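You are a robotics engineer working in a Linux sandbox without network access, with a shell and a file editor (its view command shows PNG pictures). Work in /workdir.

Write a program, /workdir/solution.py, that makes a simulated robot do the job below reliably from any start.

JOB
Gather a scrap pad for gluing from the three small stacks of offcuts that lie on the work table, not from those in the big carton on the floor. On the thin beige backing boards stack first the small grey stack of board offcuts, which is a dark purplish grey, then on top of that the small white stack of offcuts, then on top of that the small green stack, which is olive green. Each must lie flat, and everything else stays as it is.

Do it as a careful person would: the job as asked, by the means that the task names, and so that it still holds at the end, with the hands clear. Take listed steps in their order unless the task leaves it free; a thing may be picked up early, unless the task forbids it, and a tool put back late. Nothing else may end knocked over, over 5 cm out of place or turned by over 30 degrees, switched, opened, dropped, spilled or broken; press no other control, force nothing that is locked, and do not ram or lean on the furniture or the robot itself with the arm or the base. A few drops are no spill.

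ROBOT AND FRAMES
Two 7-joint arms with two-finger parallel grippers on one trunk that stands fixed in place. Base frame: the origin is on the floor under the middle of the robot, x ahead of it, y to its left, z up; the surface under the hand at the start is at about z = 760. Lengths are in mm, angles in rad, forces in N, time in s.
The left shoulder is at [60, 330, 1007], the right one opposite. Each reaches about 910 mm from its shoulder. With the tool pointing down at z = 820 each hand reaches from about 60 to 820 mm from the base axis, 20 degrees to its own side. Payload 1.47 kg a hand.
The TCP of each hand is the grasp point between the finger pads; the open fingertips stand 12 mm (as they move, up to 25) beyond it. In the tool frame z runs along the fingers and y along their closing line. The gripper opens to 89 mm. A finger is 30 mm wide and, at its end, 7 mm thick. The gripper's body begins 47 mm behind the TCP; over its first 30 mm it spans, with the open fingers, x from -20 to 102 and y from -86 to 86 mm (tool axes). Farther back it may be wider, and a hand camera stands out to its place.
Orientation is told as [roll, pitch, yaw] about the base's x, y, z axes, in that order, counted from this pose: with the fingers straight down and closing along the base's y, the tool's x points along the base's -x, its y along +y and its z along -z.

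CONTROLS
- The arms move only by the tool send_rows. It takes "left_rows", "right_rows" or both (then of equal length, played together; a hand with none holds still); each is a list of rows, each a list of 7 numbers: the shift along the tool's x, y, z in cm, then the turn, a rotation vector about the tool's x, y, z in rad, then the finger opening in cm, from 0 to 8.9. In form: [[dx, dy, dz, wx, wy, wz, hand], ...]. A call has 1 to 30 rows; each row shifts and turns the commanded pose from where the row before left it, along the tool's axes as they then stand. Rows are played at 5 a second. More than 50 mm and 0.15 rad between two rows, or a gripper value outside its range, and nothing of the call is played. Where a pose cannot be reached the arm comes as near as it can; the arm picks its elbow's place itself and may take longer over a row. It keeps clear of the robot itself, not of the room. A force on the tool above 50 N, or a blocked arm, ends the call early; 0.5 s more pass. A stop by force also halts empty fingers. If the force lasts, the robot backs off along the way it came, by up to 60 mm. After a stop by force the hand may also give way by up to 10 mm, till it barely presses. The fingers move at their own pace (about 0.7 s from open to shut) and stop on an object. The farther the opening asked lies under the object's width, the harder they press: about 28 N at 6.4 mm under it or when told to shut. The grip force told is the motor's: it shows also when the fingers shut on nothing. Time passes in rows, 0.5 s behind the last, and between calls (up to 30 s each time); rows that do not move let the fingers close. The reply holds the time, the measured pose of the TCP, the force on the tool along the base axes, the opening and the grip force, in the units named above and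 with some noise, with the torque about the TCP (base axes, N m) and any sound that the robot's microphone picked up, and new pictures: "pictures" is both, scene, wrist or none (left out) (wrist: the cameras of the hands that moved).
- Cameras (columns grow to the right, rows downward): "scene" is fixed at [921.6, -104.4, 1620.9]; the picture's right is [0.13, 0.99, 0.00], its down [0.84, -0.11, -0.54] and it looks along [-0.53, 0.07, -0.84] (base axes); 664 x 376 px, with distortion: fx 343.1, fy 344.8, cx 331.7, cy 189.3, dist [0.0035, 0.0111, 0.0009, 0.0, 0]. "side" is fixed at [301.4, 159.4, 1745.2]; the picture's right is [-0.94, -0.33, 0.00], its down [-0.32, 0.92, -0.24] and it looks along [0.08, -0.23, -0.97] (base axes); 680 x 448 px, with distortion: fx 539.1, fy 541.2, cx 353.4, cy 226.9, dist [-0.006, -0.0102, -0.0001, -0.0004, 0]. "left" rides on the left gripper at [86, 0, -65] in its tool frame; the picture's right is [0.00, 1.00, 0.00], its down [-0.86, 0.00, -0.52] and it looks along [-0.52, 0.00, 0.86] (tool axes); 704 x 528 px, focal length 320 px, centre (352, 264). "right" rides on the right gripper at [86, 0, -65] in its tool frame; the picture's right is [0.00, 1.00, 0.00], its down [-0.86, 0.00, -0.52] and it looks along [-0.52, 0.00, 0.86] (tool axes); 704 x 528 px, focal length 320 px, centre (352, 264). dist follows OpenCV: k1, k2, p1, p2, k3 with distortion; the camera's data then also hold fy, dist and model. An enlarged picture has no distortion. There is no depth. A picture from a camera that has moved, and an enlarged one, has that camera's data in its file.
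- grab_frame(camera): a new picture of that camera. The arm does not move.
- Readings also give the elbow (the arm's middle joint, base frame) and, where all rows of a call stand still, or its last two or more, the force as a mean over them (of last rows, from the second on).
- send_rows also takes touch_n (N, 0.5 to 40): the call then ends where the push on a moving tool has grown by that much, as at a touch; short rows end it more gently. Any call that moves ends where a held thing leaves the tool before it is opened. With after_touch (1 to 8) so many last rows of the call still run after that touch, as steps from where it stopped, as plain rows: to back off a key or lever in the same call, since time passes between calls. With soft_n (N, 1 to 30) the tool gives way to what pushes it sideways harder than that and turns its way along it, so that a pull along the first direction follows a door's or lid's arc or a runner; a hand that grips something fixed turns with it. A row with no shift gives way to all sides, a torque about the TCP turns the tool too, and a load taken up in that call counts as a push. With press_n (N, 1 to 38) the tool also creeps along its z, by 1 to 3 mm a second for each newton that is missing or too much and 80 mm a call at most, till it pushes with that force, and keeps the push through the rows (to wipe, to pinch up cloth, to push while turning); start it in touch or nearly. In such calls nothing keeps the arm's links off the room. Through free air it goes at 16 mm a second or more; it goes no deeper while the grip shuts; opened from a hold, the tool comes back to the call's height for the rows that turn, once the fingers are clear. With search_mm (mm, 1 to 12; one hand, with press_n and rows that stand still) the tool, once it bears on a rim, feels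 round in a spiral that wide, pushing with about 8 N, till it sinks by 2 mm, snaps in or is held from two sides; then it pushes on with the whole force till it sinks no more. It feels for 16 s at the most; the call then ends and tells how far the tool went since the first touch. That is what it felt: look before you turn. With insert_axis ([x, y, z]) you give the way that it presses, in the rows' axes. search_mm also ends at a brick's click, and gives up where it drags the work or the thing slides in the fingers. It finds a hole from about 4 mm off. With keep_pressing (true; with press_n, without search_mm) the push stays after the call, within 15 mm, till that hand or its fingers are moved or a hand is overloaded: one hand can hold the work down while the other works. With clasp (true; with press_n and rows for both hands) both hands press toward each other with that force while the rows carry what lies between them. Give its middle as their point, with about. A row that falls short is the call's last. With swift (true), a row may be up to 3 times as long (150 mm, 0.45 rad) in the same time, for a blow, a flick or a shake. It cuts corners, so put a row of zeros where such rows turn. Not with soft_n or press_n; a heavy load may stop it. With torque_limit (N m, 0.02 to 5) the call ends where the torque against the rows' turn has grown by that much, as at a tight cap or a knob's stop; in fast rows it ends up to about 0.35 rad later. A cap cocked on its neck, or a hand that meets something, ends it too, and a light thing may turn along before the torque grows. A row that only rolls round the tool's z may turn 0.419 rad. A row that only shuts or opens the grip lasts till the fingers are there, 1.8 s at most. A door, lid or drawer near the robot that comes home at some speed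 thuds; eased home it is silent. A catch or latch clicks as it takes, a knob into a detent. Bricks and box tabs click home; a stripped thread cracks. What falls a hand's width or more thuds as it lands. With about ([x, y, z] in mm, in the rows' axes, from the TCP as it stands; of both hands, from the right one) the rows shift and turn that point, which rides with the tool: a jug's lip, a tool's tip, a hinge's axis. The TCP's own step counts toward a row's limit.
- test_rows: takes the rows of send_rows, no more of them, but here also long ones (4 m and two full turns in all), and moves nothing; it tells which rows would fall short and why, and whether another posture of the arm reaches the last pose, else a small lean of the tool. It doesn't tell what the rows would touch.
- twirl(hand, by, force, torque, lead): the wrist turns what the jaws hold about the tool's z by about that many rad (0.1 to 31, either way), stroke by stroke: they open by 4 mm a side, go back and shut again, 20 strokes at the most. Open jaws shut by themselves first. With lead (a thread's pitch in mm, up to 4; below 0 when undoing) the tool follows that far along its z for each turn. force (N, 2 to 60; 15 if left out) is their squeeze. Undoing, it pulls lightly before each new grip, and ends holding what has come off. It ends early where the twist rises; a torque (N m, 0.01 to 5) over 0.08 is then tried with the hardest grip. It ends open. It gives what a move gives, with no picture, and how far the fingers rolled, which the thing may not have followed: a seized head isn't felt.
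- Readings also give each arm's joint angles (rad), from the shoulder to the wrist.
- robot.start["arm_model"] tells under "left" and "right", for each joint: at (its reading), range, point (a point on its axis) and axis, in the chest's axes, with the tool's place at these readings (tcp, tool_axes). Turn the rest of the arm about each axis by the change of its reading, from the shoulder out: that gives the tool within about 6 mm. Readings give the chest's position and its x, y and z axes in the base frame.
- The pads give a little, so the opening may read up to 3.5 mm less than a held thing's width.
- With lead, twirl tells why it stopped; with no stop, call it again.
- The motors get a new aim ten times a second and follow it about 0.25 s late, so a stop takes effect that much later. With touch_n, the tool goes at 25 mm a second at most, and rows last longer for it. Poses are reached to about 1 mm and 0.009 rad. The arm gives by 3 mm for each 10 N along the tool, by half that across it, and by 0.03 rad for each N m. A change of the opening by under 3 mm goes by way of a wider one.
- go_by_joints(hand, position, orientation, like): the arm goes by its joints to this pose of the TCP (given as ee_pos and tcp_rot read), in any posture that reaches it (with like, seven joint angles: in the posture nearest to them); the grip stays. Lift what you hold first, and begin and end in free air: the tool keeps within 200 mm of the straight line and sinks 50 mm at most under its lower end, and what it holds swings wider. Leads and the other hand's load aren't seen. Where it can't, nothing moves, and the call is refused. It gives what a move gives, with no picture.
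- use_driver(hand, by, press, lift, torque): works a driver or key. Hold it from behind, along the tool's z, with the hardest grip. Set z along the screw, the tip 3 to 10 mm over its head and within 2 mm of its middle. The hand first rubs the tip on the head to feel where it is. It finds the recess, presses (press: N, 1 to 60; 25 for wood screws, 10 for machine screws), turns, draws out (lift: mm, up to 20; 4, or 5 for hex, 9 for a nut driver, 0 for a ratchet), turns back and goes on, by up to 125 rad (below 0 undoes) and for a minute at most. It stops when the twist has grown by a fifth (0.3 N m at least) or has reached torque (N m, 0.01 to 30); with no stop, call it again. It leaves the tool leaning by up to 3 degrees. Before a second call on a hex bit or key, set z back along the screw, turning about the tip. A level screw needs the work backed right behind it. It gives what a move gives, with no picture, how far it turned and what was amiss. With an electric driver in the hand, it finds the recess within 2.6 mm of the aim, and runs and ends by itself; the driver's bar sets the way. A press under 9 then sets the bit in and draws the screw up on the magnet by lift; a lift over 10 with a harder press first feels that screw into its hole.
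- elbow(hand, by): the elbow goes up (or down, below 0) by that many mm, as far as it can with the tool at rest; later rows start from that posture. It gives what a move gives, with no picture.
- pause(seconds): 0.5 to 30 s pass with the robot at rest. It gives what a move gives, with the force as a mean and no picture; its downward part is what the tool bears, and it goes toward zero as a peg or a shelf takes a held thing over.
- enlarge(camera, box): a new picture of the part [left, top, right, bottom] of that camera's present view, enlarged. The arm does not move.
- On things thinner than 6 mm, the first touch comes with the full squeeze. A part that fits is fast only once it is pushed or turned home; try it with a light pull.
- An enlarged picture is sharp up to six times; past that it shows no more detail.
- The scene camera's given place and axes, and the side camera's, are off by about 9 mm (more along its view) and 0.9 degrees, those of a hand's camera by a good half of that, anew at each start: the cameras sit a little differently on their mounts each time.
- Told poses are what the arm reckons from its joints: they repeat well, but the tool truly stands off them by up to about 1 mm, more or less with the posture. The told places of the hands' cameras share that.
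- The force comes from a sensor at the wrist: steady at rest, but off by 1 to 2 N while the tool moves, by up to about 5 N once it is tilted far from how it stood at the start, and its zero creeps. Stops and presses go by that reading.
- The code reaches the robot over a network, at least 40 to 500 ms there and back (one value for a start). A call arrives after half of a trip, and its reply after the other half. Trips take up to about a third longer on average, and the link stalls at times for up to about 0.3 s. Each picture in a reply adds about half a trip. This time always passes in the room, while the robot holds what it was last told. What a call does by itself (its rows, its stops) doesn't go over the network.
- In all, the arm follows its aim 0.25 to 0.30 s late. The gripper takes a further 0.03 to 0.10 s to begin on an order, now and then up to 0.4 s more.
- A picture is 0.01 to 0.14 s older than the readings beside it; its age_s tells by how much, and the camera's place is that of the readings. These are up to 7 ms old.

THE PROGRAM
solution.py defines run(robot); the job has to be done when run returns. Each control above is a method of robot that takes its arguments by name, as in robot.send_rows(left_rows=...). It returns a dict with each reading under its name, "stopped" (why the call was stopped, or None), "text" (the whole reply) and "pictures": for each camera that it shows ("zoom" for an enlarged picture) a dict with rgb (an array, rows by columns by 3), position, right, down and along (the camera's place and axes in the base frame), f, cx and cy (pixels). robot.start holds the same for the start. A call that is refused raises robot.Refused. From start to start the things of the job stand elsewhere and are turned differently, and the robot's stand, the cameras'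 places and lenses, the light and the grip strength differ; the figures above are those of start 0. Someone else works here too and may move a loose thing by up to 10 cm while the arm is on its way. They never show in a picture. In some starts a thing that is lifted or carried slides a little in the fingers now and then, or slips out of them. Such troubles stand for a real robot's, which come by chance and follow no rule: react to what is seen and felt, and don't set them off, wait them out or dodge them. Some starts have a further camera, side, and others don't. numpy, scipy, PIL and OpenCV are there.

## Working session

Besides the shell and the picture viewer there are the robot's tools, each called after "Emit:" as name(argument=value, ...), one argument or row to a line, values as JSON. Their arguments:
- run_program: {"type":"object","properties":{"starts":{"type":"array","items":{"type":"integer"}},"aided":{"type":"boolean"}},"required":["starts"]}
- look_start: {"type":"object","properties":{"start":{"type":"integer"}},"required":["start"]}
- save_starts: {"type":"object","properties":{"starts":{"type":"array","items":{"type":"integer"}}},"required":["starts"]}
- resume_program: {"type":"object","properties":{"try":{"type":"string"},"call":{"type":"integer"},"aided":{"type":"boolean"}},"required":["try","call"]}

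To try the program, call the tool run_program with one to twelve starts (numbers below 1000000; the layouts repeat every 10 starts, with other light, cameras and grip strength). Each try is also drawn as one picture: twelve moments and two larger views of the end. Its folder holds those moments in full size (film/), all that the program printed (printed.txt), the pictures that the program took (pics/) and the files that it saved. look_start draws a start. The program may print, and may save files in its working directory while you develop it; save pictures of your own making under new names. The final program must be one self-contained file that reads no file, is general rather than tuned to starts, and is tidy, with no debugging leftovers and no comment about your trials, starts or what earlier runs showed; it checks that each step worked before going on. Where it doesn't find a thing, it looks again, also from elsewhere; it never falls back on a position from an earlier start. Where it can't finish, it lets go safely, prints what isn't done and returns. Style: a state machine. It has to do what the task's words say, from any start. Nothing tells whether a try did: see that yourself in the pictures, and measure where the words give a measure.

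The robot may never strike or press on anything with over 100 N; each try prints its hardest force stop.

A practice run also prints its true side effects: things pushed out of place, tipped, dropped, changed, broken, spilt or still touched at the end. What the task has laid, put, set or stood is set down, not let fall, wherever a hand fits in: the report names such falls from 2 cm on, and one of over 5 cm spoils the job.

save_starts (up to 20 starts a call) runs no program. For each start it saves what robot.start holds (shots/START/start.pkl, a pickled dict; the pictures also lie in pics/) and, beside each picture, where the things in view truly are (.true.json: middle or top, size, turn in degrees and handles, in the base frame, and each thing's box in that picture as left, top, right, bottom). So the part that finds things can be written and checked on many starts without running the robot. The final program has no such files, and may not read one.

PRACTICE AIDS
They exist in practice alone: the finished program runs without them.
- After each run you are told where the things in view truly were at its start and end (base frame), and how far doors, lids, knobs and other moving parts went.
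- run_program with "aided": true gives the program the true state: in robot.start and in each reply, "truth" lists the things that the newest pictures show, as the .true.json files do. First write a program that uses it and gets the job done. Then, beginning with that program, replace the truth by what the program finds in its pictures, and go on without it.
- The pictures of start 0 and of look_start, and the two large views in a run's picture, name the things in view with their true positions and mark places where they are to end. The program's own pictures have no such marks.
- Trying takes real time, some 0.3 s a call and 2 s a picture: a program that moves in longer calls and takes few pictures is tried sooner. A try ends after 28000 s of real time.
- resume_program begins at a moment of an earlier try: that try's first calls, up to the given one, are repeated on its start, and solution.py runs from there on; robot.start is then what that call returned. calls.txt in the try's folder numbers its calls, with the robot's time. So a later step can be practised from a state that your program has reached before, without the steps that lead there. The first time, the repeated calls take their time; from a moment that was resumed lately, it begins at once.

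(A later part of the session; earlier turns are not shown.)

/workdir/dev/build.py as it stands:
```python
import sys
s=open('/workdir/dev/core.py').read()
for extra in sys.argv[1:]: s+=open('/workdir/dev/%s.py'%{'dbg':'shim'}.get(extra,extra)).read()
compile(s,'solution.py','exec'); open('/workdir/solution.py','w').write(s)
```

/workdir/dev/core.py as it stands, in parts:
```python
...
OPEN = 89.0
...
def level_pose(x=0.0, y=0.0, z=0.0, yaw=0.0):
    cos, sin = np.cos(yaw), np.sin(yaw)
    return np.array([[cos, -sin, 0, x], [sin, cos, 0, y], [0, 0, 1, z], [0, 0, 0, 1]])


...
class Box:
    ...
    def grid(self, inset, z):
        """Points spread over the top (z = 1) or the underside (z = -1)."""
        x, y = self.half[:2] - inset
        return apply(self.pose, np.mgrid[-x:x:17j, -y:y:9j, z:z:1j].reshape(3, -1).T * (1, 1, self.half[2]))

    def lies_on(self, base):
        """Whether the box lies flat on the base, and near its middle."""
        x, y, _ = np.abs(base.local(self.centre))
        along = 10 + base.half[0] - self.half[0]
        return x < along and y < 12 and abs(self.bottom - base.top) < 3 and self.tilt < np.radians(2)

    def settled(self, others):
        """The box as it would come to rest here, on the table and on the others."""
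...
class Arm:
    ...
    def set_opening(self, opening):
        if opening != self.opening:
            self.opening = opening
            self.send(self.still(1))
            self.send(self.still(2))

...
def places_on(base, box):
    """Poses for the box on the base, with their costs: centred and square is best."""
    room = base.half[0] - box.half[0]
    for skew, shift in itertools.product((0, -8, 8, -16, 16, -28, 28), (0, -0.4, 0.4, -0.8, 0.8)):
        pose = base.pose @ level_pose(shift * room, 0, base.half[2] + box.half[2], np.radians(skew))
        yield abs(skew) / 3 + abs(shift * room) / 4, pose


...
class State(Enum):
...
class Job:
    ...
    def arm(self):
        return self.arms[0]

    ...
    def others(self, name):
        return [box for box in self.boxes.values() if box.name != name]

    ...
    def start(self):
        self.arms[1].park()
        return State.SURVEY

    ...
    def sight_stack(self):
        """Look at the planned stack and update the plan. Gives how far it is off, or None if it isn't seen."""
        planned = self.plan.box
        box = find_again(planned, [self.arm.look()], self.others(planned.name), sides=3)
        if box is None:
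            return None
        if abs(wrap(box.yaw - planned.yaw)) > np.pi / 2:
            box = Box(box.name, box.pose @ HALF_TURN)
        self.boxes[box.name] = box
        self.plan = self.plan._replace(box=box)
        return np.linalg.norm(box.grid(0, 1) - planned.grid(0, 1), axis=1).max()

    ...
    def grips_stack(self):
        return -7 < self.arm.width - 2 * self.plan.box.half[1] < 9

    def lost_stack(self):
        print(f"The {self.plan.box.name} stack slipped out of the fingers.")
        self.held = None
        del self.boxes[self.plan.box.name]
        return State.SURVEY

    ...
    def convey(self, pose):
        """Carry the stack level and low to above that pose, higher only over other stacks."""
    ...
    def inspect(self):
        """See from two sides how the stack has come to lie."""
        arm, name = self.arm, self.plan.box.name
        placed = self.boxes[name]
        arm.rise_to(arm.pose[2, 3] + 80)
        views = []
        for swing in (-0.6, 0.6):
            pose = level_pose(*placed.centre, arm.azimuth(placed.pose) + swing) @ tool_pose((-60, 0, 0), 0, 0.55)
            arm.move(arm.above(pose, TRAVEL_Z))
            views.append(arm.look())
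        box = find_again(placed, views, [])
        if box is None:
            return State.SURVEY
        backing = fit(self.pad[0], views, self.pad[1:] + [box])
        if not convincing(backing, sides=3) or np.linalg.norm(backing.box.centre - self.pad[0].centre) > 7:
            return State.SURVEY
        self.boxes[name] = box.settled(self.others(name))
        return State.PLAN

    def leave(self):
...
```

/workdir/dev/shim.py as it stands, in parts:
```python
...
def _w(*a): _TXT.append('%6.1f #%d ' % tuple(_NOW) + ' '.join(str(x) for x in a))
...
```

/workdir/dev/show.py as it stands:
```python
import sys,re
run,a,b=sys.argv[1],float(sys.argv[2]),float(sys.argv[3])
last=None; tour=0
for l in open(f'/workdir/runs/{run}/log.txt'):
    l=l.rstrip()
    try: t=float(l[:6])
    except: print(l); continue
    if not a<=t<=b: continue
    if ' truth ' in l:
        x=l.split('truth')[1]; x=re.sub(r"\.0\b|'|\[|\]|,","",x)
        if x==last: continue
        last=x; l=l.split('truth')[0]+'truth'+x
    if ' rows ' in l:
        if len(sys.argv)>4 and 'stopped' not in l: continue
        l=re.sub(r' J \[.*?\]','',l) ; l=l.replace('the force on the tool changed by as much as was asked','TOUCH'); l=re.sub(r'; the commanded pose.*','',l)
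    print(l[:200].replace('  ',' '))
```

Emit:
run_program(
  starts=[36,37,38,39],
  aided=true,
)

```text
start 36: the program ran to its end; ended at 151 s after 97 calls; force stops 0; side effects: none; picture: runs/007_start36/film.png
truly, at the start (base frame, mm): grey board offcut stack middle [337.0, -163.0, 771.0], turned -10.0 degrees; backing board stack middle [665.0, -176.0, 765.0], turned -99.0 degrees; white offcut stack middle [325.0, 106.0, 773.0], turned 8.0 degrees; green offcut stack middle [518.0, 73.0, 771.0], turned 112.0 degrees; key middle [484.0, -275.0, 771.0], turned to 0.0 degrees (shut 0.0, open 40.0); key middle [489.0, -275.0, 768.0], turned to 0.0 degrees (shut 0.0, open 60.0); paper clip middle [423.0, -290.0, 761.0], turned -150.0 degrees; key middle [495.0, -277.0, 765.0], turned to 0.0 degrees (shut 0.0, open 80.0); white tape roll middle [571.0, -359.0, 821.0], turned -90.0 degrees; key middle [499.0, -281.0, 762.0], turned to 0.0 degrees (shut 0.0, open 100.0); key bunch middle [468.0, -345.0, 768.0], turned -108.0 degrees; yellow invoice sheet 01256 middle [389.0, 287.0, 783.0], its own corners [[261.0, 408.0, 783.0], [240.0, 193.0, 783.0], [518.0, 166.0, 783.0], [538.0, 381.0, 783.0]], 100% lying open; yellow invoice sheet 01254 middle [389.0, 289.0, 784.0], its own corners [[260.0, 409.0, 784.0], [240.0, 194.0, 784.0], [518.0, 168.0, 784.0], [538.0, 384.0, 784.0]], 100% lying open; yellow invoice sheet 01255 middle [388.0, 288.0, 783.0], its own corners [[259.0, 408.0, 783.0], [240.0, 193.0, 783.0], [518.0, 168.0, 783.0], [536.0, 383.0, 783.0]], 100% lying open; yellow invoice sheet 01253 middle [389.0, 290.0, 784.0], its own corners [[259.0, 409.0, 784.0], [241.0, 193.0, 784.0], [519.0, 171.0, 784.0], [537.0, 386.0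, 784.0]], 100% lying open; yellow invoice sheet 01252 middle [390.0, 292.0, 784.0], its own corners [[258.0, 409.0, 784.0], [243.0, 194.0, 784.0], [522.0, 174.0, 784.0], [537.0, 390.0, 784.0]], 100% lying open
truly, at the end (base frame, mm): grey board offcut stack middle [666.0, -176.0, 781.0], turned -9.0 degrees; backing board stack middle [665.0, -176.0, 765.0], turned -99.0 degrees; white offcut stack middle [665.0, -174.0, 805.0], turned -8.0 degrees; green offcut stack middle [666.0, -175.0, 829.0], turned 82.0 degrees; pink invoice sheet 01251 middle [342.0, 396.0, 784.0], its own corners [[267.0, 556.0, 785.0], [172.0, 363.0, 765.0], [417.0, 236.0, 785.0], [515.0, 429.0, 783.0]], 100% lying open; red rag middle [278.0, -383.0, 770.0], its own corners [[264.0, -312.0, 762.0], [270.0, -454.0, 762.0], [299.0, -449.0, 765.0], [297.0, -317.0, 766.0]], 68% lying open; flowered rag middle [352.0, -397.0, 759.0], its own corners [[313.0, -313.0, 767.0], [308.0, -446.0, 707.0], [385.0, -444.0, 698.0], [386.0, -313.0, 763.0]], 55% lying open; red bottle cap middle [420.0, -388.0, 767.0], turned -90.0 degrees; pink invoice sheet 01252 middle [350.0, 566.0, 784.0], its own corners [[210.0, 673.0, 780.0], [212.0, 457.0, 779.0], [491.0, 459.0, 785.0], [489.0, 675.0, 785.0]], 100% lying open; yellow invoice sheet 01251 middle [359.0, 296.0, 784.0], its own corners [[250.0, 434.0, 784.0], [198.0, 225.0, 777.0], [468.0, 158.0, 785.0], [520.0, 367.0, 785.0]], 100% lying open; pink invoice sheet 01253 middle [390.0, 562.0, 784.0], its own corners [[249.0, 667.0, 784.0], [253.0, 452.0, 784.0], [531.0, 456.0, 784.0], [528.0, 672.0, 784.0]], 100% lying open; pink invoice sheet 01254 middle [393.0, 563.0, 784.0], its own corners [[251.0, 668.0, 784.0], [256.0, 452.0, 784.0], [535.0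, 458.0, 784.0], [530.0, 674.0, 784.0]], 100% lying open; pink invoice sheet 01255 middle [394.0, 564.0, 784.0], its own corners [[252.0, 669.0, 784.0], [257.0, 453.0, 784.0], [536.0, 459.0, 784.0], [531.0, 675.0, 784.0]], 100% lying open; pink invoice sheet 01256 middle [395.0, 563.0, 783.0], its own corners [[253.0, 667.0, 783.0], [258.0, 451.0, 783.0], [537.0, 459.0, 783.0], [532.0, 675.0, 783.0]], 100% lying open; yellow invoice sheet 01252 middle [390.0, 292.0, 784.0], its own corners [[258.0, 409.0, 784.0], [243.0, 194.0, 784.0], [522.0, 174.0, 784.0], [537.0, 390.0, 784.0]], 100% lying open; yellow invoice sheet 01253 middle [389.0, 290.0, 784.0], its own corners [[259.0, 409.0, 784.0], [241.0, 193.0, 784.0], [519.0, 171.0, 784.0], [537.0, 386.0, 784.0]], 100% lying open
truly, parts that move: key turns from 0 (shut) to 40 (open) degrees: 0 at the start, 0 to 0 on the way, 0 at the end; key turns from 0 (shut) to 60 (open) degrees: 0 at the start, 0 to 0 on the way, 0 at the end; key turns from 0 (shut) to 80 (open) degrees: 0 at the start, 0 to 0 on the way, 0 at the end; key turns from 0 (shut) to 100 (open) degrees: 0 at the start, 0 to 0 on the way, 0 at the end; blue case lid turns from 0 (shut) to 110 (open) degrees: -0 at the start, -0 to -0 on the way, -0 at the end
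75 The grey stack lies on the pad.
111 The white stack lies on the pad.
135 The green stack slid in the fingers.
148 The green stack lies on the pad.

start 37: the program ran to its end; ended at 163 s after 97 calls; force stops 0; side effects: none; picture: runs/007_start37/film.png
truly, at the start (base frame, mm): grey board offcut stack middle [429.0, -246.0, 771.0], turned 139.0 degrees; backing board stack middle [733.0, -208.0, 765.0], turned 82.0 degrees; white offcut stack middle [318.0, 36.0, 773.0], turned 103.0 degrees; green offcut stack middle [499.0, -34.0, 771.0], turned -123.0 degrees; key middle [484.0, -325.0, 771.0], turned to 0.0 degrees (shut 0.0, open 40.0); key middle [489.0, -325.0, 768.0], turned to 0.0 degrees (shut 0.0, open 60.0); paper clip middle [423.0, -340.0, 761.0], turned -150.0 degrees; key middle [495.0, -327.0, 765.0], turned to 0.0 degrees (shut 0.0, open 80.0); key middle [499.0, -331.0, 762.0], turned to 0.0 degrees (shut 0.0, open 100.0); white tape roll middle [571.0, -409.0, 821.0], turned -90.0 degrees; yellow invoice sheet 01256 middle [389.0, 237.0, 783.0], its own corners [[261.0, 358.0, 783.0], [240.0, 143.0, 783.0], [518.0, 116.0, 783.0], [538.0, 331.0, 783.0]], 100% lying open; yellow invoice sheet 01254 middle [389.0, 239.0, 784.0], its own corners [[260.0, 359.0, 784.0], [240.0, 144.0, 784.0], [518.0, 118.0, 784.0], [538.0, 334.0, 784.0]], 100% lying open; yellow invoice sheet 01255 middle [388.0, 238.0, 783.0], its own corners [[259.0, 358.0, 783.0], [240.0, 143.0, 783.0], [518.0, 118.0, 783.0], [536.0, 333.0, 783.0]], 100% lying open; yellow invoice sheet 01253 middle [389.0, 240.0, 784.0], its own corners [[259.0, 359.0, 784.0], [241.0, 143.0, 784.0], [519.0, 121.0, 784.0], [537.0, 336.0, 784.0]], 100% lying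 open; black rag middle [310.0, -328.0, 772.0], its own corners [[241.0, -375.0, 763.0], [381.0, -371.0, 764.0], [374.0, -280.0, 761.0], [237.0, -289.0, 757.0]], 67% lying open; yellow invoice sheet 01252 middle [390.0, 242.0, 784.0], its own corners [[258.0, 359.0, 784.0], [243.0, 144.0, 784.0], [522.0, 124.0, 784.0], [537.0, 340.0, 784.0]], 100% lying open
truly, at the end (base frame, mm): grey board offcut stack middle [732.0, -207.0, 781.0], turned 172.0 degrees; backing board stack middle [733.0, -208.0, 765.0], turned 82.0 degrees; white offcut stack middle [733.0, -206.0, 805.0], turned -7.0 degrees; green offcut stack middle [733.0, -206.0, 829.0], turned -97.0 degrees; pink invoice sheet 01251 middle [342.0, 346.0, 784.0], its own corners [[267.0, 506.0, 785.0], [172.0, 313.0, 765.0], [417.0, 186.0, 785.0], [515.0, 379.0, 783.0]], 100% lying open; pink invoice sheet 01252 middle [350.0, 516.0, 784.0], its own corners [[210.0, 623.0, 780.0], [212.0, 407.0, 779.0], [490.0, 409.0, 785.0], [489.0, 625.0, 785.0]], 100% lying open; pink invoice sheet 01253 middle [390.0, 512.0, 784.0], its own corners [[249.0, 617.0, 784.0], [252.0, 402.0, 784.0], [531.0, 406.0, 784.0], [528.0, 622.0, 784.0]], 100% lying open; pink invoice sheet 01254 middle [393.0, 513.0, 784.0], its own corners [[251.0, 618.0, 784.0], [256.0, 402.0, 784.0], [535.0, 408.0, 784.0], [530.0, 624.0, 784.0]], 100% lying open; red rag middle [278.0, -433.0, 770.0], its own corners [[264.0, -362.0, 762.0], [269.0, -504.0, 762.0], [299.0, -499.0, 765.0], [297.0, -367.0, 766.0]], 68% lying open; pink invoice sheet 01255 middle [394.0, 514.0, 784.0], its own corners [[252.0, 619.0, 784.0], [257.0, 403.0, 784.0], [536.0, 409.0, 784.0], [531.0, 625.0, 784.0]], 100% lying open; pink invoice sheet 01256 middle [395.0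, 513.0, 783.0], its own corners [[253.0, 617.0, 783.0], [258.0, 401.0, 783.0], [537.0, 409.0, 783.0], [532.0, 625.0, 783.0]], 100% lying open; blue divider sheet middle [401.0, 514.0, 783.0], its own corners [[259.0, 618.0, 783.0], [264.0, 402.0, 783.0], [543.0, 410.0, 783.0], [538.0, 626.0, 783.0]], 100% lying open; banded pink invoice bundle 01257 middle [396.0, 513.0, 777.0], turned -89.0 degrees; flowered rag middle [352.0, -447.0, 759.0], its own corners [[313.0, -363.0, 767.0], [308.0, -496.0, 707.0], [385.0, -494.0, 698.0], [386.0, -363.0, 763.0]], 55% lying open; red bottle cap middle [420.0, -438.0, 767.0], turned -90.0 degrees; black rag middle [310.0, -328.0, 772.0], its own corners [[241.0, -375.0, 763.0], [381.0, -371.0, 764.0], [374.0, -280.0, 761.0], [237.0, -289.0, 757.0]], 67% lying open
truly, parts that move: key turns from 0 (shut) to 40 (open) degrees: 0 at the start, 0 to 0 on the way, 0 at the end; key turns from 0 (shut) to 60 (open) degrees: 0 at the start, 0 to 0 on the way, 0 at the end; key turns from 0 (shut) to 80 (open) degrees: 0 at the start, 0 to 0 on the way, 0 at the end; key turns from 0 (shut) to 100 (open) degrees: 0 at the start, 0 to 0 on the way, 0 at the end; key turns from 0 (shut) to 40 (open) degrees: 0 at the start, 0 to 0 on the way, 0 at the end; blue case lid turns from 0 (shut) to 110 (open) degrees: -0 at the start, -0 to -0 on the way, -0 at the end; key turns from 0 (shut) to 100 (open) degrees: 0 at the start, 0 to 0 on the way, 0 at the end; key turns from 0 (shut) to 80 (open) degrees: 0 at the start, 0 to 0 on the way, 0 at the end
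79 The grey stack lies on the pad.
119 The white stack lies on the pad.
159 The green stack lies on the pad.

start 38: the program ran to its end; ended at 244 s after 126 calls; force stops 0; side effects: none; picture: runs/007_start38/film.png
truly, at the start (base frame, mm): grey board offcut stack middle [370.0, -202.0, 771.0], turned 117.0 degrees; backing board stack middle [818.0, -196.0, 765.0], turned 96.0 degrees; white offcut stack middle [372.0, 22.0, 773.0], turned -5.0 degrees; green offcut stack middle [507.0, 48.0, 771.0], turned -105.0 degrees; yellow invoice sheet 01256 middle [389.0, 237.0, 783.0], its own corners [[261.0, 358.0, 783.0], [240.0, 143.0, 783.0], [518.0, 116.0, 783.0], [538.0, 331.0, 783.0]], 100% lying open; yellow invoice sheet 01255 middle [388.0, 238.0, 783.0], its own corners [[259.0, 358.0, 783.0], [240.0, 143.0, 783.0], [518.0, 118.0, 783.0], [536.0, 333.0, 783.0]], 100% lying open; yellow invoice sheet 01254 middle [389.0, 239.0, 784.0], its own corners [[260.0, 359.0, 784.0], [240.0, 144.0, 784.0], [518.0, 118.0, 784.0], [538.0, 334.0, 784.0]], 100% lying open; yellow invoice sheet 01253 middle [389.0, 240.0, 784.0], its own corners [[259.0, 359.0, 784.0], [241.0, 143.0, 784.0], [519.0, 121.0, 784.0], [537.0, 336.0, 784.0]], 100% lying open; yellow invoice sheet 01252 middle [390.0, 242.0, 784.0], its own corners [[258.0, 359.0, 784.0], [243.0, 144.0, 784.0], [522.0, 124.0, 784.0], [537.0, 340.0, 784.0]], 100% lying open; banded yellow invoice bundle 01257 middle [388.0, 237.0, 777.0], turned -96.0 degrees; yellow invoice sheet 01251 middle [359.0, 246.0, 784.0], its own corners [[250.0, 384.0, 784.0], [198.0, 175.0, 777.0], [468.0, 108.0, 785.0], [520.0, 317.0, 785.0]], 100% lying open; banded yellow invoice bundle 01401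 middle [389.0, 238.0, 766.0], turned -96.0 degrees; black rag middle [310.0, -328.0, 772.0], its own corners [[241.0, -375.0, 763.0], [381.0, -371.0, 764.0], [374.0, -280.0, 761.0], [237.0, -289.0, 757.0]], 67% lying open; key middle [484.0, -325.0, 771.0], turned to 0.0 degrees (shut 0.0, open 40.0); paper clip middle [423.0, -340.0, 761.0], turned -150.0 degrees; key middle [489.0, -325.0, 768.0], turned to 0.0 degrees (shut 0.0, open 60.0)
truly, at the end (base frame, mm): grey board offcut stack middle [820.0, -195.0, 781.0], turned -174.0 degrees; backing board stack middle [818.0, -196.0, 765.0], turned 96.0 degrees; white offcut stack middle [822.0, -194.0, 805.0], turned 7.0 degrees; green offcut stack middle [824.0, -191.0, 829.0], turned -81.0 degrees; pink invoice sheet 01251 middle [342.0, 346.0, 784.0], its own corners [[267.0, 506.0, 785.0], [172.0, 313.0, 765.0], [417.0, 186.0, 785.0], [515.0, 379.0, 783.0]], 100% lying open; pink invoice sheet 01252 middle [350.0, 516.0, 784.0], its own corners [[210.0, 623.0, 780.0], [212.0, 407.0, 779.0], [490.0, 409.0, 785.0], [489.0, 625.0, 785.0]], 100% lying open; pink invoice sheet 01253 middle [390.0, 512.0, 784.0], its own corners [[249.0, 617.0, 784.0], [252.0, 402.0, 784.0], [531.0, 406.0, 784.0], [528.0, 622.0, 784.0]], 100% lying open; pink invoice sheet 01254 middle [393.0, 513.0, 784.0], its own corners [[251.0, 618.0, 784.0], [256.0, 402.0, 784.0], [535.0, 408.0, 784.0], [530.0, 624.0, 784.0]], 100% lying open; pink invoice sheet 01255 middle [394.0, 514.0, 784.0], its own corners [[252.0, 619.0, 784.0], [257.0, 403.0, 784.0], [536.0, 409.0, 784.0], [531.0, 625.0, 784.0]], 100% lying open; pink invoice sheet 01256 middle [395.0, 513.0, 783.0], its own corners [[253.0, 617.0, 783.0], [258.0, 401.0, 783.0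], [537.0, 409.0, 783.0], [532.0, 625.0, 783.0]], 100% lying open; red rag middle [278.0, -433.0, 770.0], its own corners [[264.0, -362.0, 762.0], [269.0, -504.0, 762.0], [299.0, -499.0, 765.0], [297.0, -367.0, 766.0]], 68% lying open; blue divider sheet middle [401.0, 514.0, 783.0], its own corners [[259.0, 618.0, 783.0], [264.0, 402.0, 783.0], [543.0, 410.0, 783.0], [538.0, 626.0, 783.0]], 100% lying open; banded pink invoice bundle 01257 middle [396.0, 513.0, 777.0], turned -89.0 degrees; flowered rag middle [352.0, -447.0, 759.0], its own corners [[313.0, -363.0, 767.0], [308.0, -496.0, 707.0], [385.0, -494.0, 698.0], [386.0, -363.0, 763.0]], 55% lying open; red bottle cap middle [420.0, -438.0, 767.0], turned -90.0 degrees; black rag middle [310.0, -328.0, 772.0], its own corners [[241.0, -375.0, 763.0], [381.0, -371.0, 764.0], [374.0, -280.0, 761.0], [237.0, -289.0, 757.0]], 67% lying open
truly, parts that move: key turns from 0 (shut) to 40 (open) degrees: 0 at the start, 0 to 0 on the way, 0 at the end; key turns from 0 (shut) to 60 (open) degrees: 0 at the start, 0 to 0 on the way, 0 at the end; key turns from 0 (shut) to 40 (open) degrees: 0 at the start, 0 to 0 on the way, 0 at the end; blue case lid turns from 0 (shut) to 110 (open) degrees: -0 at the start, -0 to -0 on the way, -0 at the end; key turns from 0 (shut) to 80 (open) degrees: 0 at the start, 0 to 0 on the way, 0 at the end; key turns from 0 (shut) to 100 (open) degrees: 0 at the start, 0 to 0 on the way, 0 at the end
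90 The grey stack lies on the pad.
116 The white stack slid in the fingers.
136 The white stack lies on the pad.
161 The green stack slipped out of the fingers.
239 The green stack lies on the pad.

start 39: the program ran to its end; ended at 201 s after 109 calls; force stops 0; side effects: none; picture: runs/007_start39/film.png
truly, at the start (base frame, mm): grey board offcut stack middle [363.0, -151.0, 771.0], turned -147.0 degrees; backing board stack middle [771.0, -185.0, 765.0], turned -175.0 degrees; white offcut stack middle [353.0, -2.0, 773.0], turned -98.0 degrees; green offcut stack middle [495.0, -115.0, 771.0], turned 176.0 degrees; yellow invoice sheet 01256 middle [439.0, 237.0, 783.0], its own corners [[310.0, 358.0, 783.0], [290.0, 143.0, 783.0], [568.0, 116.0, 783.0], [588.0, 331.0, 783.0]], 100% lying open; yellow invoice sheet 01255 middle [438.0, 238.0, 783.0], its own corners [[308.0, 358.0, 783.0], [290.0, 143.0, 783.0], [568.0, 118.0, 783.0], [586.0, 333.0, 783.0]], 100% lying open; yellow invoice sheet 01254 middle [439.0, 239.0, 784.0], its own corners [[310.0, 359.0, 784.0], [290.0, 144.0, 784.0], [568.0, 119.0, 784.0], [588.0, 334.0, 784.0]], 100% lying open; yellow invoice sheet 01253 middle [439.0, 240.0, 784.0], its own corners [[309.0, 359.0, 784.0], [291.0, 144.0, 784.0], [569.0, 121.0, 784.0], [587.0, 336.0, 784.0]], 100% lying open; yellow invoice sheet 01252 middle [440.0, 242.0, 784.0], its own corners [[308.0, 359.0, 784.0], [293.0, 144.0, 784.0], [572.0, 125.0, 784.0], [587.0, 340.0, 784.0]], 100% lying open; banded yellow invoice bundle 01257 middle [438.0, 237.0, 777.0], turned -95.0 degrees; yellow invoice sheet 01251 middle [409.0, 246.0, 784.0], its own corners [[300.0, 384.0, 784.0], [248.0, 175.0, 777.0], [518.0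, 108.0, 785.0], [570.0, 317.0, 785.0]], 100% lying open; banded yellow invoice bundle 01401 middle [439.0, 238.0, 766.0], turned -96.0 degrees; white tape roll middle [621.0, -409.0, 821.0], turned -90.0 degrees; red bottle cap middle [470.0, -438.0, 767.0], turned -90.0 degrees; key bunch middle [519.0, -394.0, 768.0], turned -108.0 degrees; white paper slip middle [466.0, -396.0, 760.0], its own corners [[438.0, -365.0, 760.0], [425.0, -399.0, 760.0], [494.0, -427.0, 760.0], [508.0, -393.0, 760.0]], 100% lying open
truly, at the end (base frame, mm): grey board offcut stack middle [772.0, -187.0, 781.0], turned -93.0 degrees; backing board stack middle [771.0, -185.0, 765.0], turned -175.0 degrees; white offcut stack middle [775.0, -185.0, 805.0], turned -93.0 degrees; green offcut stack middle [776.0, -186.0, 829.0], turned 178.0 degrees; red rag middle [328.0, -433.0, 770.0], its own corners [[314.0, -362.0, 762.0], [320.0, -504.0, 762.0], [349.0, -499.0, 765.0], [347.0, -367.0, 766.0]], 68% lying open; pink invoice sheet 01251 middle [392.0, 346.0, 784.0], its own corners [[317.0, 506.0, 785.0], [222.0, 313.0, 765.0], [467.0, 186.0, 785.0], [565.0, 379.0, 783.0]], 100% lying open; pink invoice sheet 01252 middle [400.0, 516.0, 784.0], its own corners [[260.0, 623.0, 780.0], [262.0, 407.0, 779.0], [540.0, 409.0, 785.0], [539.0, 625.0, 785.0]], 100% lying open; pink invoice sheet 01253 middle [440.0, 512.0, 784.0], its own corners [[299.0, 618.0, 784.0], [302.0, 402.0, 784.0], [581.0, 406.0, 784.0], [578.0, 622.0, 784.0]], 100% lying open; black rag middle [360.0, -327.0, 772.0], its own corners [[291.0, -375.0, 763.0], [431.0, -370.0, 764.0], [424.0, -280.0, 761.0], [287.0, -289.0, 757.0]], 67% lying open; pink invoice sheet 01254 middle [443.0, 513.0, 784.0], its own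 corners [[301.0, 618.0, 784.0], [306.0, 402.0, 784.0], [585.0, 408.0, 784.0], [580.0, 624.0, 784.0]], 100% lying open; pink invoice sheet 01256 middle [445.0, 513.0, 783.0], its own corners [[303.0, 617.0, 783.0], [308.0, 401.0, 783.0], [587.0, 409.0, 783.0], [582.0, 625.0, 783.0]], 100% lying open; flowered rag middle [402.0, -447.0, 759.0], its own corners [[363.0, -363.0, 767.0], [358.0, -496.0, 707.0], [435.0, -494.0, 698.0], [437.0, -363.0, 763.0]], 55% lying open; blue divider sheet middle [451.0, 514.0, 783.0], its own corners [[309.0, 618.0, 783.0], [314.0, 402.0, 783.0], [593.0, 410.0, 783.0], [588.0, 626.0, 783.0]], 100% lying open; banded pink invoice bundle 01257 middle [446.0, 513.0, 777.0], turned -88.0 degrees; red bottle cap middle [470.0, -438.0, 767.0], turned -90.0 degrees; banded pink invoice bundle 01401 middle [447.0, 514.0, 766.0], turned -88.0 degrees
truly, parts that move: key turns from 0 (shut) to 40 (open) degrees: 0 at the start, 0 to 0 on the way, 0 at the end; key turns from 0 (shut) to 60 (open) degrees: 0 at the start, 0 to 0 on the way, 0 at the end; key turns from 0 (shut) to 80 (open) degrees: 0 at the start, 0 to 0 on the way, 0 at the end; key turns from 0 (shut) to 100 (open) degrees: 0 at the start, 0 to 0 on the way, 0 at the end; blue case lid turns from 0 (shut) to 110 (open) degrees: -0 at the start, -0 to -0 on the way, -0 at the end; key turns from 0 (shut) to 100 (open) degrees: 0 at the start, 0 to 0 on the way, 0 at the end; key turns from 0 (shut) to 80 (open) degrees: 0 at the start, 0 to 0 on the way, 0 at the end
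85 The grey stack lies on the pad.
96 The white stack is not where it was.
105 The white stack is not where it was.
151 The white stack lies on the pad.
197 The green stack lies on the pad.
```

```bash
cd /workdir; cp dev/core.py dev/core_v1.py; grep -h "plan right\|plan left" runs/007_start3*/log.txt | cut -c1-150; echo; python3 dev/show.py 007_start39 85 125 x| cut -c1-150; echo; python3 dev/show.py 007_start38 0 300 x| grep "truth\|slide\|fit 2\|backing(" | grep -v seen| cut -c1-170
```

```text
  38.0 #16     plan right cost 0.1 lean 20 shift 0 grey(336.6 -162.4 771.0 y-9.3 t0.0) grey(664.5 -175.4 781.0 y-8.8 t0.0) stretch 191 475
  76.8 #44     plan right cost 0.1 lean 20 shift 0 white(323.7 105.2 773.0 y7.7 t0.0) white(665.2 -173.8 805.0 y-8.2 t0.0) stretch 386 476
 112.8 #70     plan right cost 0.0 lean 20 shift 0 green(517.4 71.8 771.0 y22.5 t0.0) green(665.9 -174.4 829.0 y-8.4 t0.0) stretch 458 478
  39.6 #16     plan right cost 3.3 lean 20 shift 0 grey(430.6 -246.4 771.0 y-40.8 t0.0) grey(733.2 -207.5 781.0 y-8.0 t0.0) stretch 262 533
  81.0 #44     plan right cost 0.0 lean 20 shift 0 white(318.5 37.4 773.0 y104.4 t0.0) white(734.1 -206.8 805.0 y-6.6 t0.0) stretch 325 533
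 121.1 #70     plan right cost 0.0 lean 20 shift 0 green(500.4 -33.6 771.0 y-33.0 t0.0) green(734.9 -206.4 829.0 y-7.1 t0.0) stretch 428 536
  43.5 #16     plan right cost 3.9 lean 30 shift 8 grey(371.3 -202.0 771.0 y-62.2 t0.0) grey(817.5 -195.0 781.0 y5.9 t0.0) stretch 270 589
  92.8 #44     plan right cost 1.2 lean 30 shift 0 white(372.4 22.1 773.0 y-4.8 t0.0) white(821.1 -194.6 805.0 y7.0 t0.0) stretch 335 584
 138.4 #70     plan right cost 1.4 lean 30 shift 8 green(507.7 48.5 771.0 y-14.6 t0.0) green(823.1 -193.2 829.0 y6.7 t0.0) stretch 455 594
 196.5 #101     plan right cost 2.3 lean 30 shift 0 green(520.2 42.3 771.0 y-13.8 t0.0) green(822.9 -191.6 829.0 y7.7 t0.0) stretch 453 586
  42.0 #16     plan right cost 4.6 lean 20 shift 0 grey(366.1 -149.8 771.0 y32.8 t0.0) grey(772.1 -185.5 781.0 y87.3 t0.0) stretch 200 635
  88.0 #44     plan right cost 2.4 lean 30 shift 0 white(353.8 -2.3 773.0 y82.4 t0.0) white(775.2 -186.4 805.0 y87.1 t0.0) stretch 276 634
 100.9 #51     plan right cost 2.6 lean 20 shift -8 white(354.1 -2.8 773.0 y81.9 t0.0) white(775.2 -186.4 805.0 y87.1 t0.0) stretch 294 638
 109.3 #56     plan right cost 2.4 lean 30 shift 0 white(355.5 -57.3 773.0 y81.0 t0.0) white(775.2 -186.4 805.0 y87.1 t0.0) stretch 244 634
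 153.8 #82     plan right cost 2.7 lean 30 shift 0 green(496.7 -115.3 771.0 y86.0 t0.0) green(775.4 -187.8 829.0 y87.9 t0.0) stretch 363 637

 85.4 #42 truth (grey 772 -187 781 -93 0) (backi 771 -185 765 -175 0) (white 353 -2 773 -98 0) (green 495 -115 771 176 0)
 85.4 #42  fit 2 grey(775.2 -186.4 781.0 y87.1 t0.0) [1.  1.  0.89 1. ] moved [-1.4 -2.5 0. ]
 85.4 #42  fit 2 backing(772.0 -186.1 765.0 y95.3 t0.0) [0.93 0.78 1.  1. ] moved [-0.6 0.1 0. ]
 85.4 #42 == inspect -> State.PLAN 26.5s
 85.4 #42   green(496.7 -115.3 771.0 y86.0 t0.0) white(353.8 -2.3 773.0 y82.4 t0.0) grey(775.2 -186.4 781.0 y87.1 t0.0) backing(772.1 -185.5 765.0 y95
 85.4 #42 >> The grey stack lies on the pad.
 85.4 #42 == make_plan -> State.PLAN 0.0s
 88.0 #43 joints [515.9, -81.0, 1006.9] [0.5, 0.1, 0.0, 1.8, -0.0, 1.2, 0.0]
 88.0 #44 test every row is in reach
 88.0 #44 == make_plan -> State.APPROACH 7.7s
 88.0 #44   plan right cost 2.4 lean 30 shift 0 white(353.8 -2.3 773.0 y82.4 t0.0) white(775.2 -186.4 805.0 y87.1 t0.0) stretch 276 634
 92.3 #46  fit 1 white(354.1 -2.8 773.0 y81.9 t0.0) [0.78 1.  1.  1. ] moved [-0.5 -0.4 0. ]
 96.3 #48 truth (grey 772 -187 781 -93 0) (backi 771 -185 765 -175 0) (white 355 -56 773 -99 0) (green 495 -115 771 176 0)
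 96.3 #48  fit 1 white(355.8 -16.6 773.0 y103.3 t0.0) [0.31 0.06 0.53 0.74] moved [-13.4 -3.6  0. ]
 96.3 #48  fit 1 white(347.0 66.3 773.0 y89.0 t0.0) [0.85 1.  0.08 1. ] moved [-0.7 1.  0. ]
 96.3 #48  fit 1 white(365.1 34.8 773.0 y-9.0 t0.0) [1.  0.04 0.81 0.04] moved [ -2.9 -14.2 -0. ]
 96.3 #48  fit 1 white(384.1 62.7 773.0 y87.2 t0.0) [1.  1.  0.12 0.16] moved [-2.5 1.6 0. ]
 96.3 #48  fit 1 white(347.0 64.9 773.0 y89.9 t0.0) [0.77 1.  0.09 1. ] moved [28. 0. 0.]
 96.3 #48 >> The white stack is not where it was.
 96.3 #48 == approach -> State.PLAN 26.5s
 100.9 #50 joints [516.6, -81.1, 1007.0] [0.5, 0.1, -0.0, 1.8, 0.0, 1.2, -0.0]
 100.9 #51 test every row is in reach
 100.9 #51 == make_plan -> State.APPROACH 12.7s
 100.9 #51   plan right cost 2.6 lean 20 shift -8 white(354.1 -2.8 773.0 y81.9 t0.0) white(775.2 -186.4 805.0 y87.1 t0.0) stretch 294 638
 105.0 #53  fit 1 white(344.4 7.7 773.0 y90.1 t0.0) [0.27 0.04 0.16 1. ] moved [ 9.1 11.1 0. ]
 105.0 #53  fit 1 white(344.6 67.0 773.0 y89.3 t0.0) [0.39 0.78 0.09 1. ] moved [-1.9 -2.6 0. ]
 105.0 #53  fit 1 white(355.5 -57.3 773.0 y81.0 t0.0) [1. 1. 1. 1.] moved [1.3 2.7 0. ]
 105.0 #53  fit 1 white(344.6 66.1 773.0 y88.9 t0.0) [0.67 0.6 0.11 1. ] moved [-2.9 11.1 0. ]
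 105.0 #53  fit 1 white(364.1 34.2 773.0 y172.2 t0.0) [0.05 1.  0.05 0.86] moved [ 2.8 15. -0. ]
 105.0 #53 >> The white stack is not where it was.
 105.0 #53 == approach -> State.PLAN 13.9s
 109.3 #55 joints [516.6, -80.9, 1007.1] [0.5, 0.1, 0.0, 1.7, -0.0, 1.2, 0.0]
 109.3 #56 test every row is in reach
 109.3 #56 == make_plan -> State.APPROACH 10.4s
 109.3 #56   plan right cost 2.4 lean 30 shift 0 white(355.5 -57.3 773.0 y81.0 t0.0) white(775.2 -186.4 805.0 y87.1 t0.0) stretch 244 634
 113.6 #58  fit 1 white(355.8 -57.4 773.0 y81.0 t0.0) [0.83 1.  1.  0.94] moved [-0.1 -0.3 0. ]
 117.5 #60  fit 1 white(356.2 -56.9 773.0 y81.0 t0.0) [1. 1. 1. 1.] moved [ 0.6 -0.3 -0. ]
 117.5 #60 == approach -> State.GRASP 22.0s
 122.0 #63  seen white(356.2 -56.9 773.0 y81.0 t0.0) [nan 1. 1. 1.]

 12.3 #4 truth (grey 370 -202 771 117 0) (backi 818 -196 765 96 0) (white 372 22 773 -5 0) (green 507 48 771 -105 0)
 29.9 #14   green(507.7 48.5 771.0 y165.4 t0.0) white(372.4 22.1 773.0 y175.2 t0.0) grey(371.3 -202.0 771.0 y117.8 t0.0) backing(817.5 -195.0 765.0 y5.9 t0.0)
 63.8 #28 truth (grey 371 -202 771 117 0) (backi 818 -196 765 96 0) (white 372 22 773 -5 0) (green 507 48 771 -105 0)
 69.7 #30 truth (grey 785 -199 815 -174 0) (backi 818 -196 765 96 0) (white 372 22 773 -5 0) (green 507 48 771 -105 0)
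 69.7 #30  slide [0. 0. 0.] pitch 0 grey(783.2 -198.5 815.0 y5.9 t0.3)
 73.0 #32 truth (grey 819 -196 817 -174 0) (backi 818 -196 765 96 0) (white 372 22 773 -5 0) (green 507 48 771 -105 0)
 73.0 #32  slide [0. 0. 0.] pitch 0 grey(817.5 -195.0 816.9 y6.0 t0.3)
 79.9 #35 truth (grey 820 -195 781 -174 0) (backi 818 -196 765 96 0) (white 372 22 773 -5 0) (green 507 48 771 -105 0)
 90.0 #42  fit 2 grey(821.1 -194.6 781.0 y7.0 t0.0) [1.  1.  1.  0.98] moved [ 3. -0.5 0. ]
 90.0 #42  fit 2 backing(817.3 -194.6 765.0 y6.0 t0.0) [1.  0.96 1.  1. ] moved [-0.1 0.4 0. ]
 90.0 #42   green(507.7 48.5 771.0 y165.4 t0.0) white(372.4 22.1 773.0 y175.2 t0.0) grey(821.1 -194.6 781.0 y7.0 t0.0) backing(817.5 -195.0 765.0 y5.9 t0.0)
 109.4 #54 truth (grey 820 -195 781 -174 0) (backi 818 -196 765 96 0) (white 372 23 773 -5 0) (green 507 48 771 -105 0)
 115.8 #56 truth (grey 820 -195 781 -174 0) (backi 818 -196 765 96 0) (white 787 -201 813 7 2) (green 507 48 771 -105 0)
 115.8 #56  slide [ 0. 0. -3.] pitch -2 white(785.5 -201.1 813.3 y6.8 t1.8)
 119.2 #58 truth (grey 820 -195 781 -174 0) (backi 818 -196 765 96 0) (white 823 -195 819 7 0) (green 507 48 771 -105 0)
 119.2 #58  slide [ 0. 0. -1.] pitch 0 white(821.4 -194.5 818.7 y6.8 t0.1)
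 125.3 #61 truth (grey 820 -195 781 -174 0) (backi 818 -196 765 96 0) (white 822 -194 805 7 0) (green 507 48 771 -105 0)
 135.7 #68  fit 2 white(823.1 -193.2 805.0 y6.7 t0.0) [0.98 1.  1.  1. ] moved [2. 0.8 0. ]
 135.7 #68  fit 2 backing(817.1 -194.4 765.0 y6.4 t0.0) [1.  0.98 1.  1. ] moved [-0.3 0.6 0. ]
 135.7 #68   green(507.7 48.5 771.0 y165.4 t0.0) white(823.1 -193.2 805.0 y6.7 t0.0) grey(821.1 -194.6 781.0 y7.0 t0.0) backing(817.5 -195.0 765.0 y5.9 t0.0)
 173.5 #89 truth (grey 820 -195 781 -174 0) (backi 818 -196 765 96 0) (white 822 -194 805 7 0) (green 520 42 771 -104 0)
 191.0 #99   white(822.9 -191.6 805.0 y7.7 t0.0) grey(820.9 -193.1 781.0 y8.0 t0.0) backing(817.3 -193.7 765.0 y6.6 t0.0) green(520.2 42.3 771.0 y166.2 t0.0)
 213.7 #111 truth (grey 820 -195 781 -174 0) (backi 818 -196 765 96 0) (white 822 -194 805 7 0) (green 521 43 771 -104 0)
 219.3 #113 truth (grey 820 -195 781 -174 0) (backi 818 -196 765 96 0) (white 822 -194 805 7 0) (green 789 -197 843 -82 0)
 219.3 #113  slide [0. 0. 0.] pitch 0 green(788.9 -196.4 843.1 y7.6 t0.1)
 222.8 #115 truth (grey 820 -195 781 -174 0) (backi 818 -196 765 96 0) (white 822 -194 805 7 0) (green 822 -192 843 -82 0)
 222.8 #115  slide [0. 0. 0.] pitch 0 green(822.5 -191.2 842.4 y7.5 t0.1)
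 229.0 #118 truth (grey 820 -195 781 -174 0) (backi 818 -196 765 96 0) (white 822 -194 805 7 0) (green 824 -191 829 -81 0)
 239.3 #125  fit 2 green(823.7 -189.9 829.0 y8.5 t0.0) [1. 1. 1. 1.] moved [0. 1.1 0. ]
 239.3 #125  fit 2 backing(817.6 -195.0 765.0 y6.1 t0.0) [1.  0.96 1.  1. ] moved [ 0.1 -1.4 -0. ]
 239.3 #125   white(822.9 -191.6 805.0 y7.7 t0.0) grey(820.9 -193.1 781.0 y8.0 t0.0) backing(817.3 -193.7 765.0 y6.6 t0.0) green(823.7 -189.9 829.0 y8.5 t0.0)
```

View /workdir/runs/007_start39/film.png

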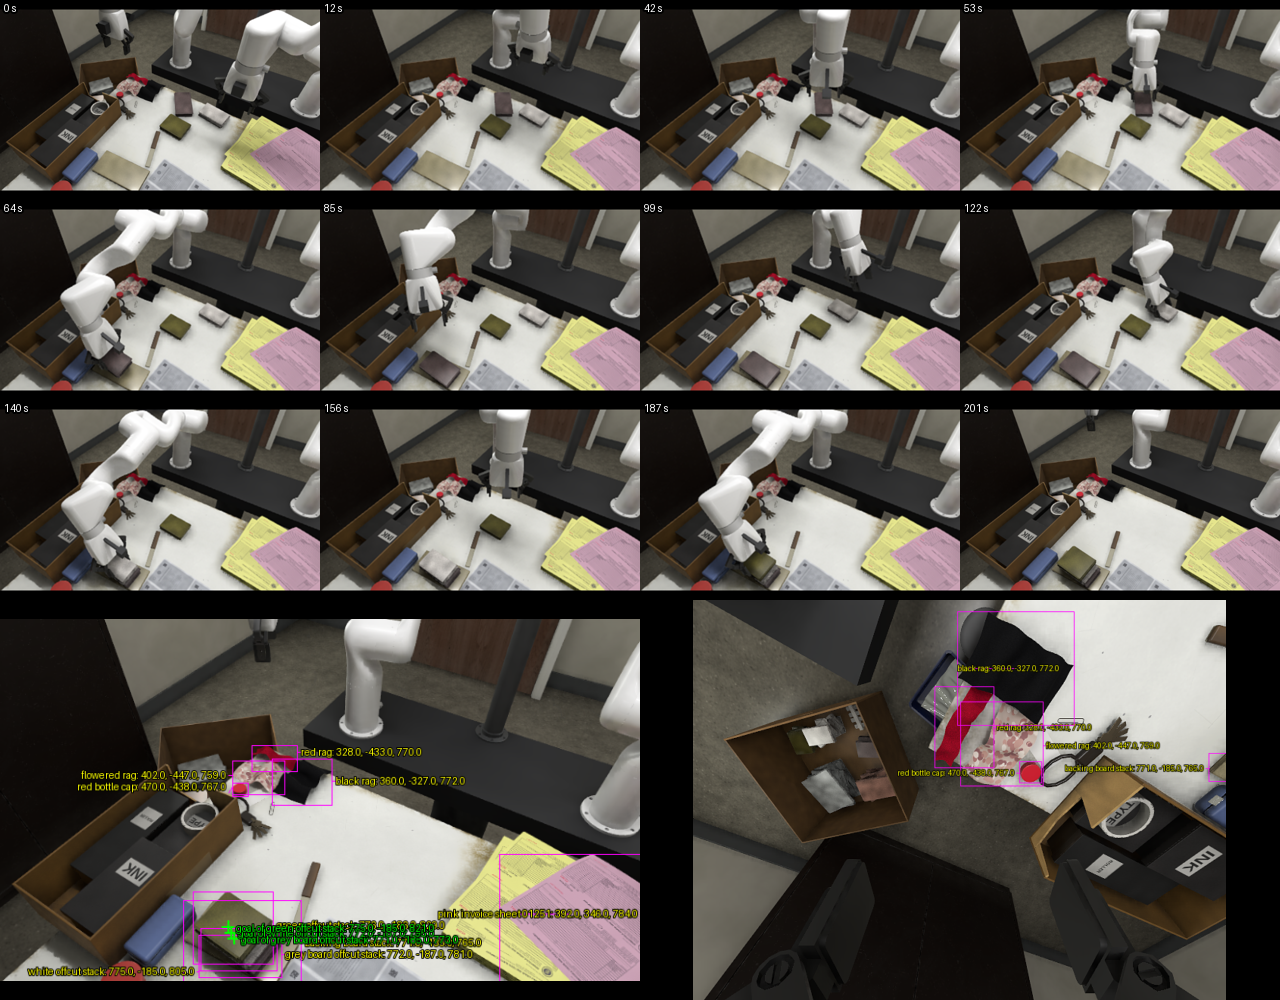

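```bash
cd /workdir; python3 - <<'EOF'
s=open('dev/core.py').read()
def rep(a,b,n=1):
    global s
    assert s.count(a)==n, (s.count(a),a)
    s=s.replace(a,b)
rep("itertools.product((0, -8, 8, -16, 16, -28, 28), (0, -0.4, 0.4, -0.8, 0.8))","itertools.product((0, -8, 8, -16, 16, -28, 28, -50, 50, 90), (0, -0.4, 0.4, -0.8, 0.8))")
rep("yield abs(skew) / 3 + abs(shift * room) / 4, pose","yield min(abs(skew), 45) / 3 + abs(shift * room) / 4, pose")
rep('''        self.boxes[name] = box.settled(self.others(name))
        return State.PLAN
''','''        if box.offset(placed) > 6:
            self.boxes[name] = box.settled(self.others(name))
        return State.PLAN
''')
rep('''    def lies_on(self, base):''','''    def offset(self, other):
        """How far the top is from that of the other box, at the most."""
        return np.linalg.norm(self.grid(0, 1) - other.grid(0, 1), axis=1).max()

    def lies_on(self, base):''')
rep("return np.linalg.norm(box.grid(0, 1) - planned.grid(0, 1), axis=1).max()","return box.offset(planned)")
open('dev/core.py','w').write(s)
EOF
cat > dev/faults.py <<'EOF'


# ---- fault injection (development only)
_F = {  # by the grey stack's x at the start
 456: {'grey': [('abs', 578, -100, -20), ('goal', -10, 52, 5)], 'white': [('green', -48, 0, 20), ('goal', -72, 0, 0)], 'green': [('goal', -62, 5, 0)]},
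 354: {'grey': [('white', -20, 40, 30)], 'white': [('goal', -10, 44, 8)], 'green': [('goal', -30, 10, 10), ('goal', 0, 44, 0)]},
}
_carry0 = Job.carry
def _carry(s):
    key = [o['centre'][0] for o in s.arm.robot.start['truth'] if o['name'].startswith('grey board')]
    todo = _F.get(int(key[0]), {}).get(s.plan.box.name) if key else None
    if not todo: return _carry0(s)
    ref, a, b, yaw = todo.pop(0); yaw = np.radians(yaw)
    if ref == 'abs': pose = level_pose(a, b, 790, yaw)
    elif ref == 'goal': pose = s.plan.goal.pose @ level_pose(a, b, 0, yaw)
    else: pose = level_pose(*s.boxes[ref].centre, s.plan.goal.yaw) @ level_pose(a, b, 0, yaw)
    if s.convey(pose) and s.grips_stack():
        _w('FAULT drop', ref, a, b); s.arm.set_opening(OPEN)
    return s.lost_stack()
Job.carry = _carry
EOF
python3 dev/build.py dbg faults
```

```text
(no output)
```

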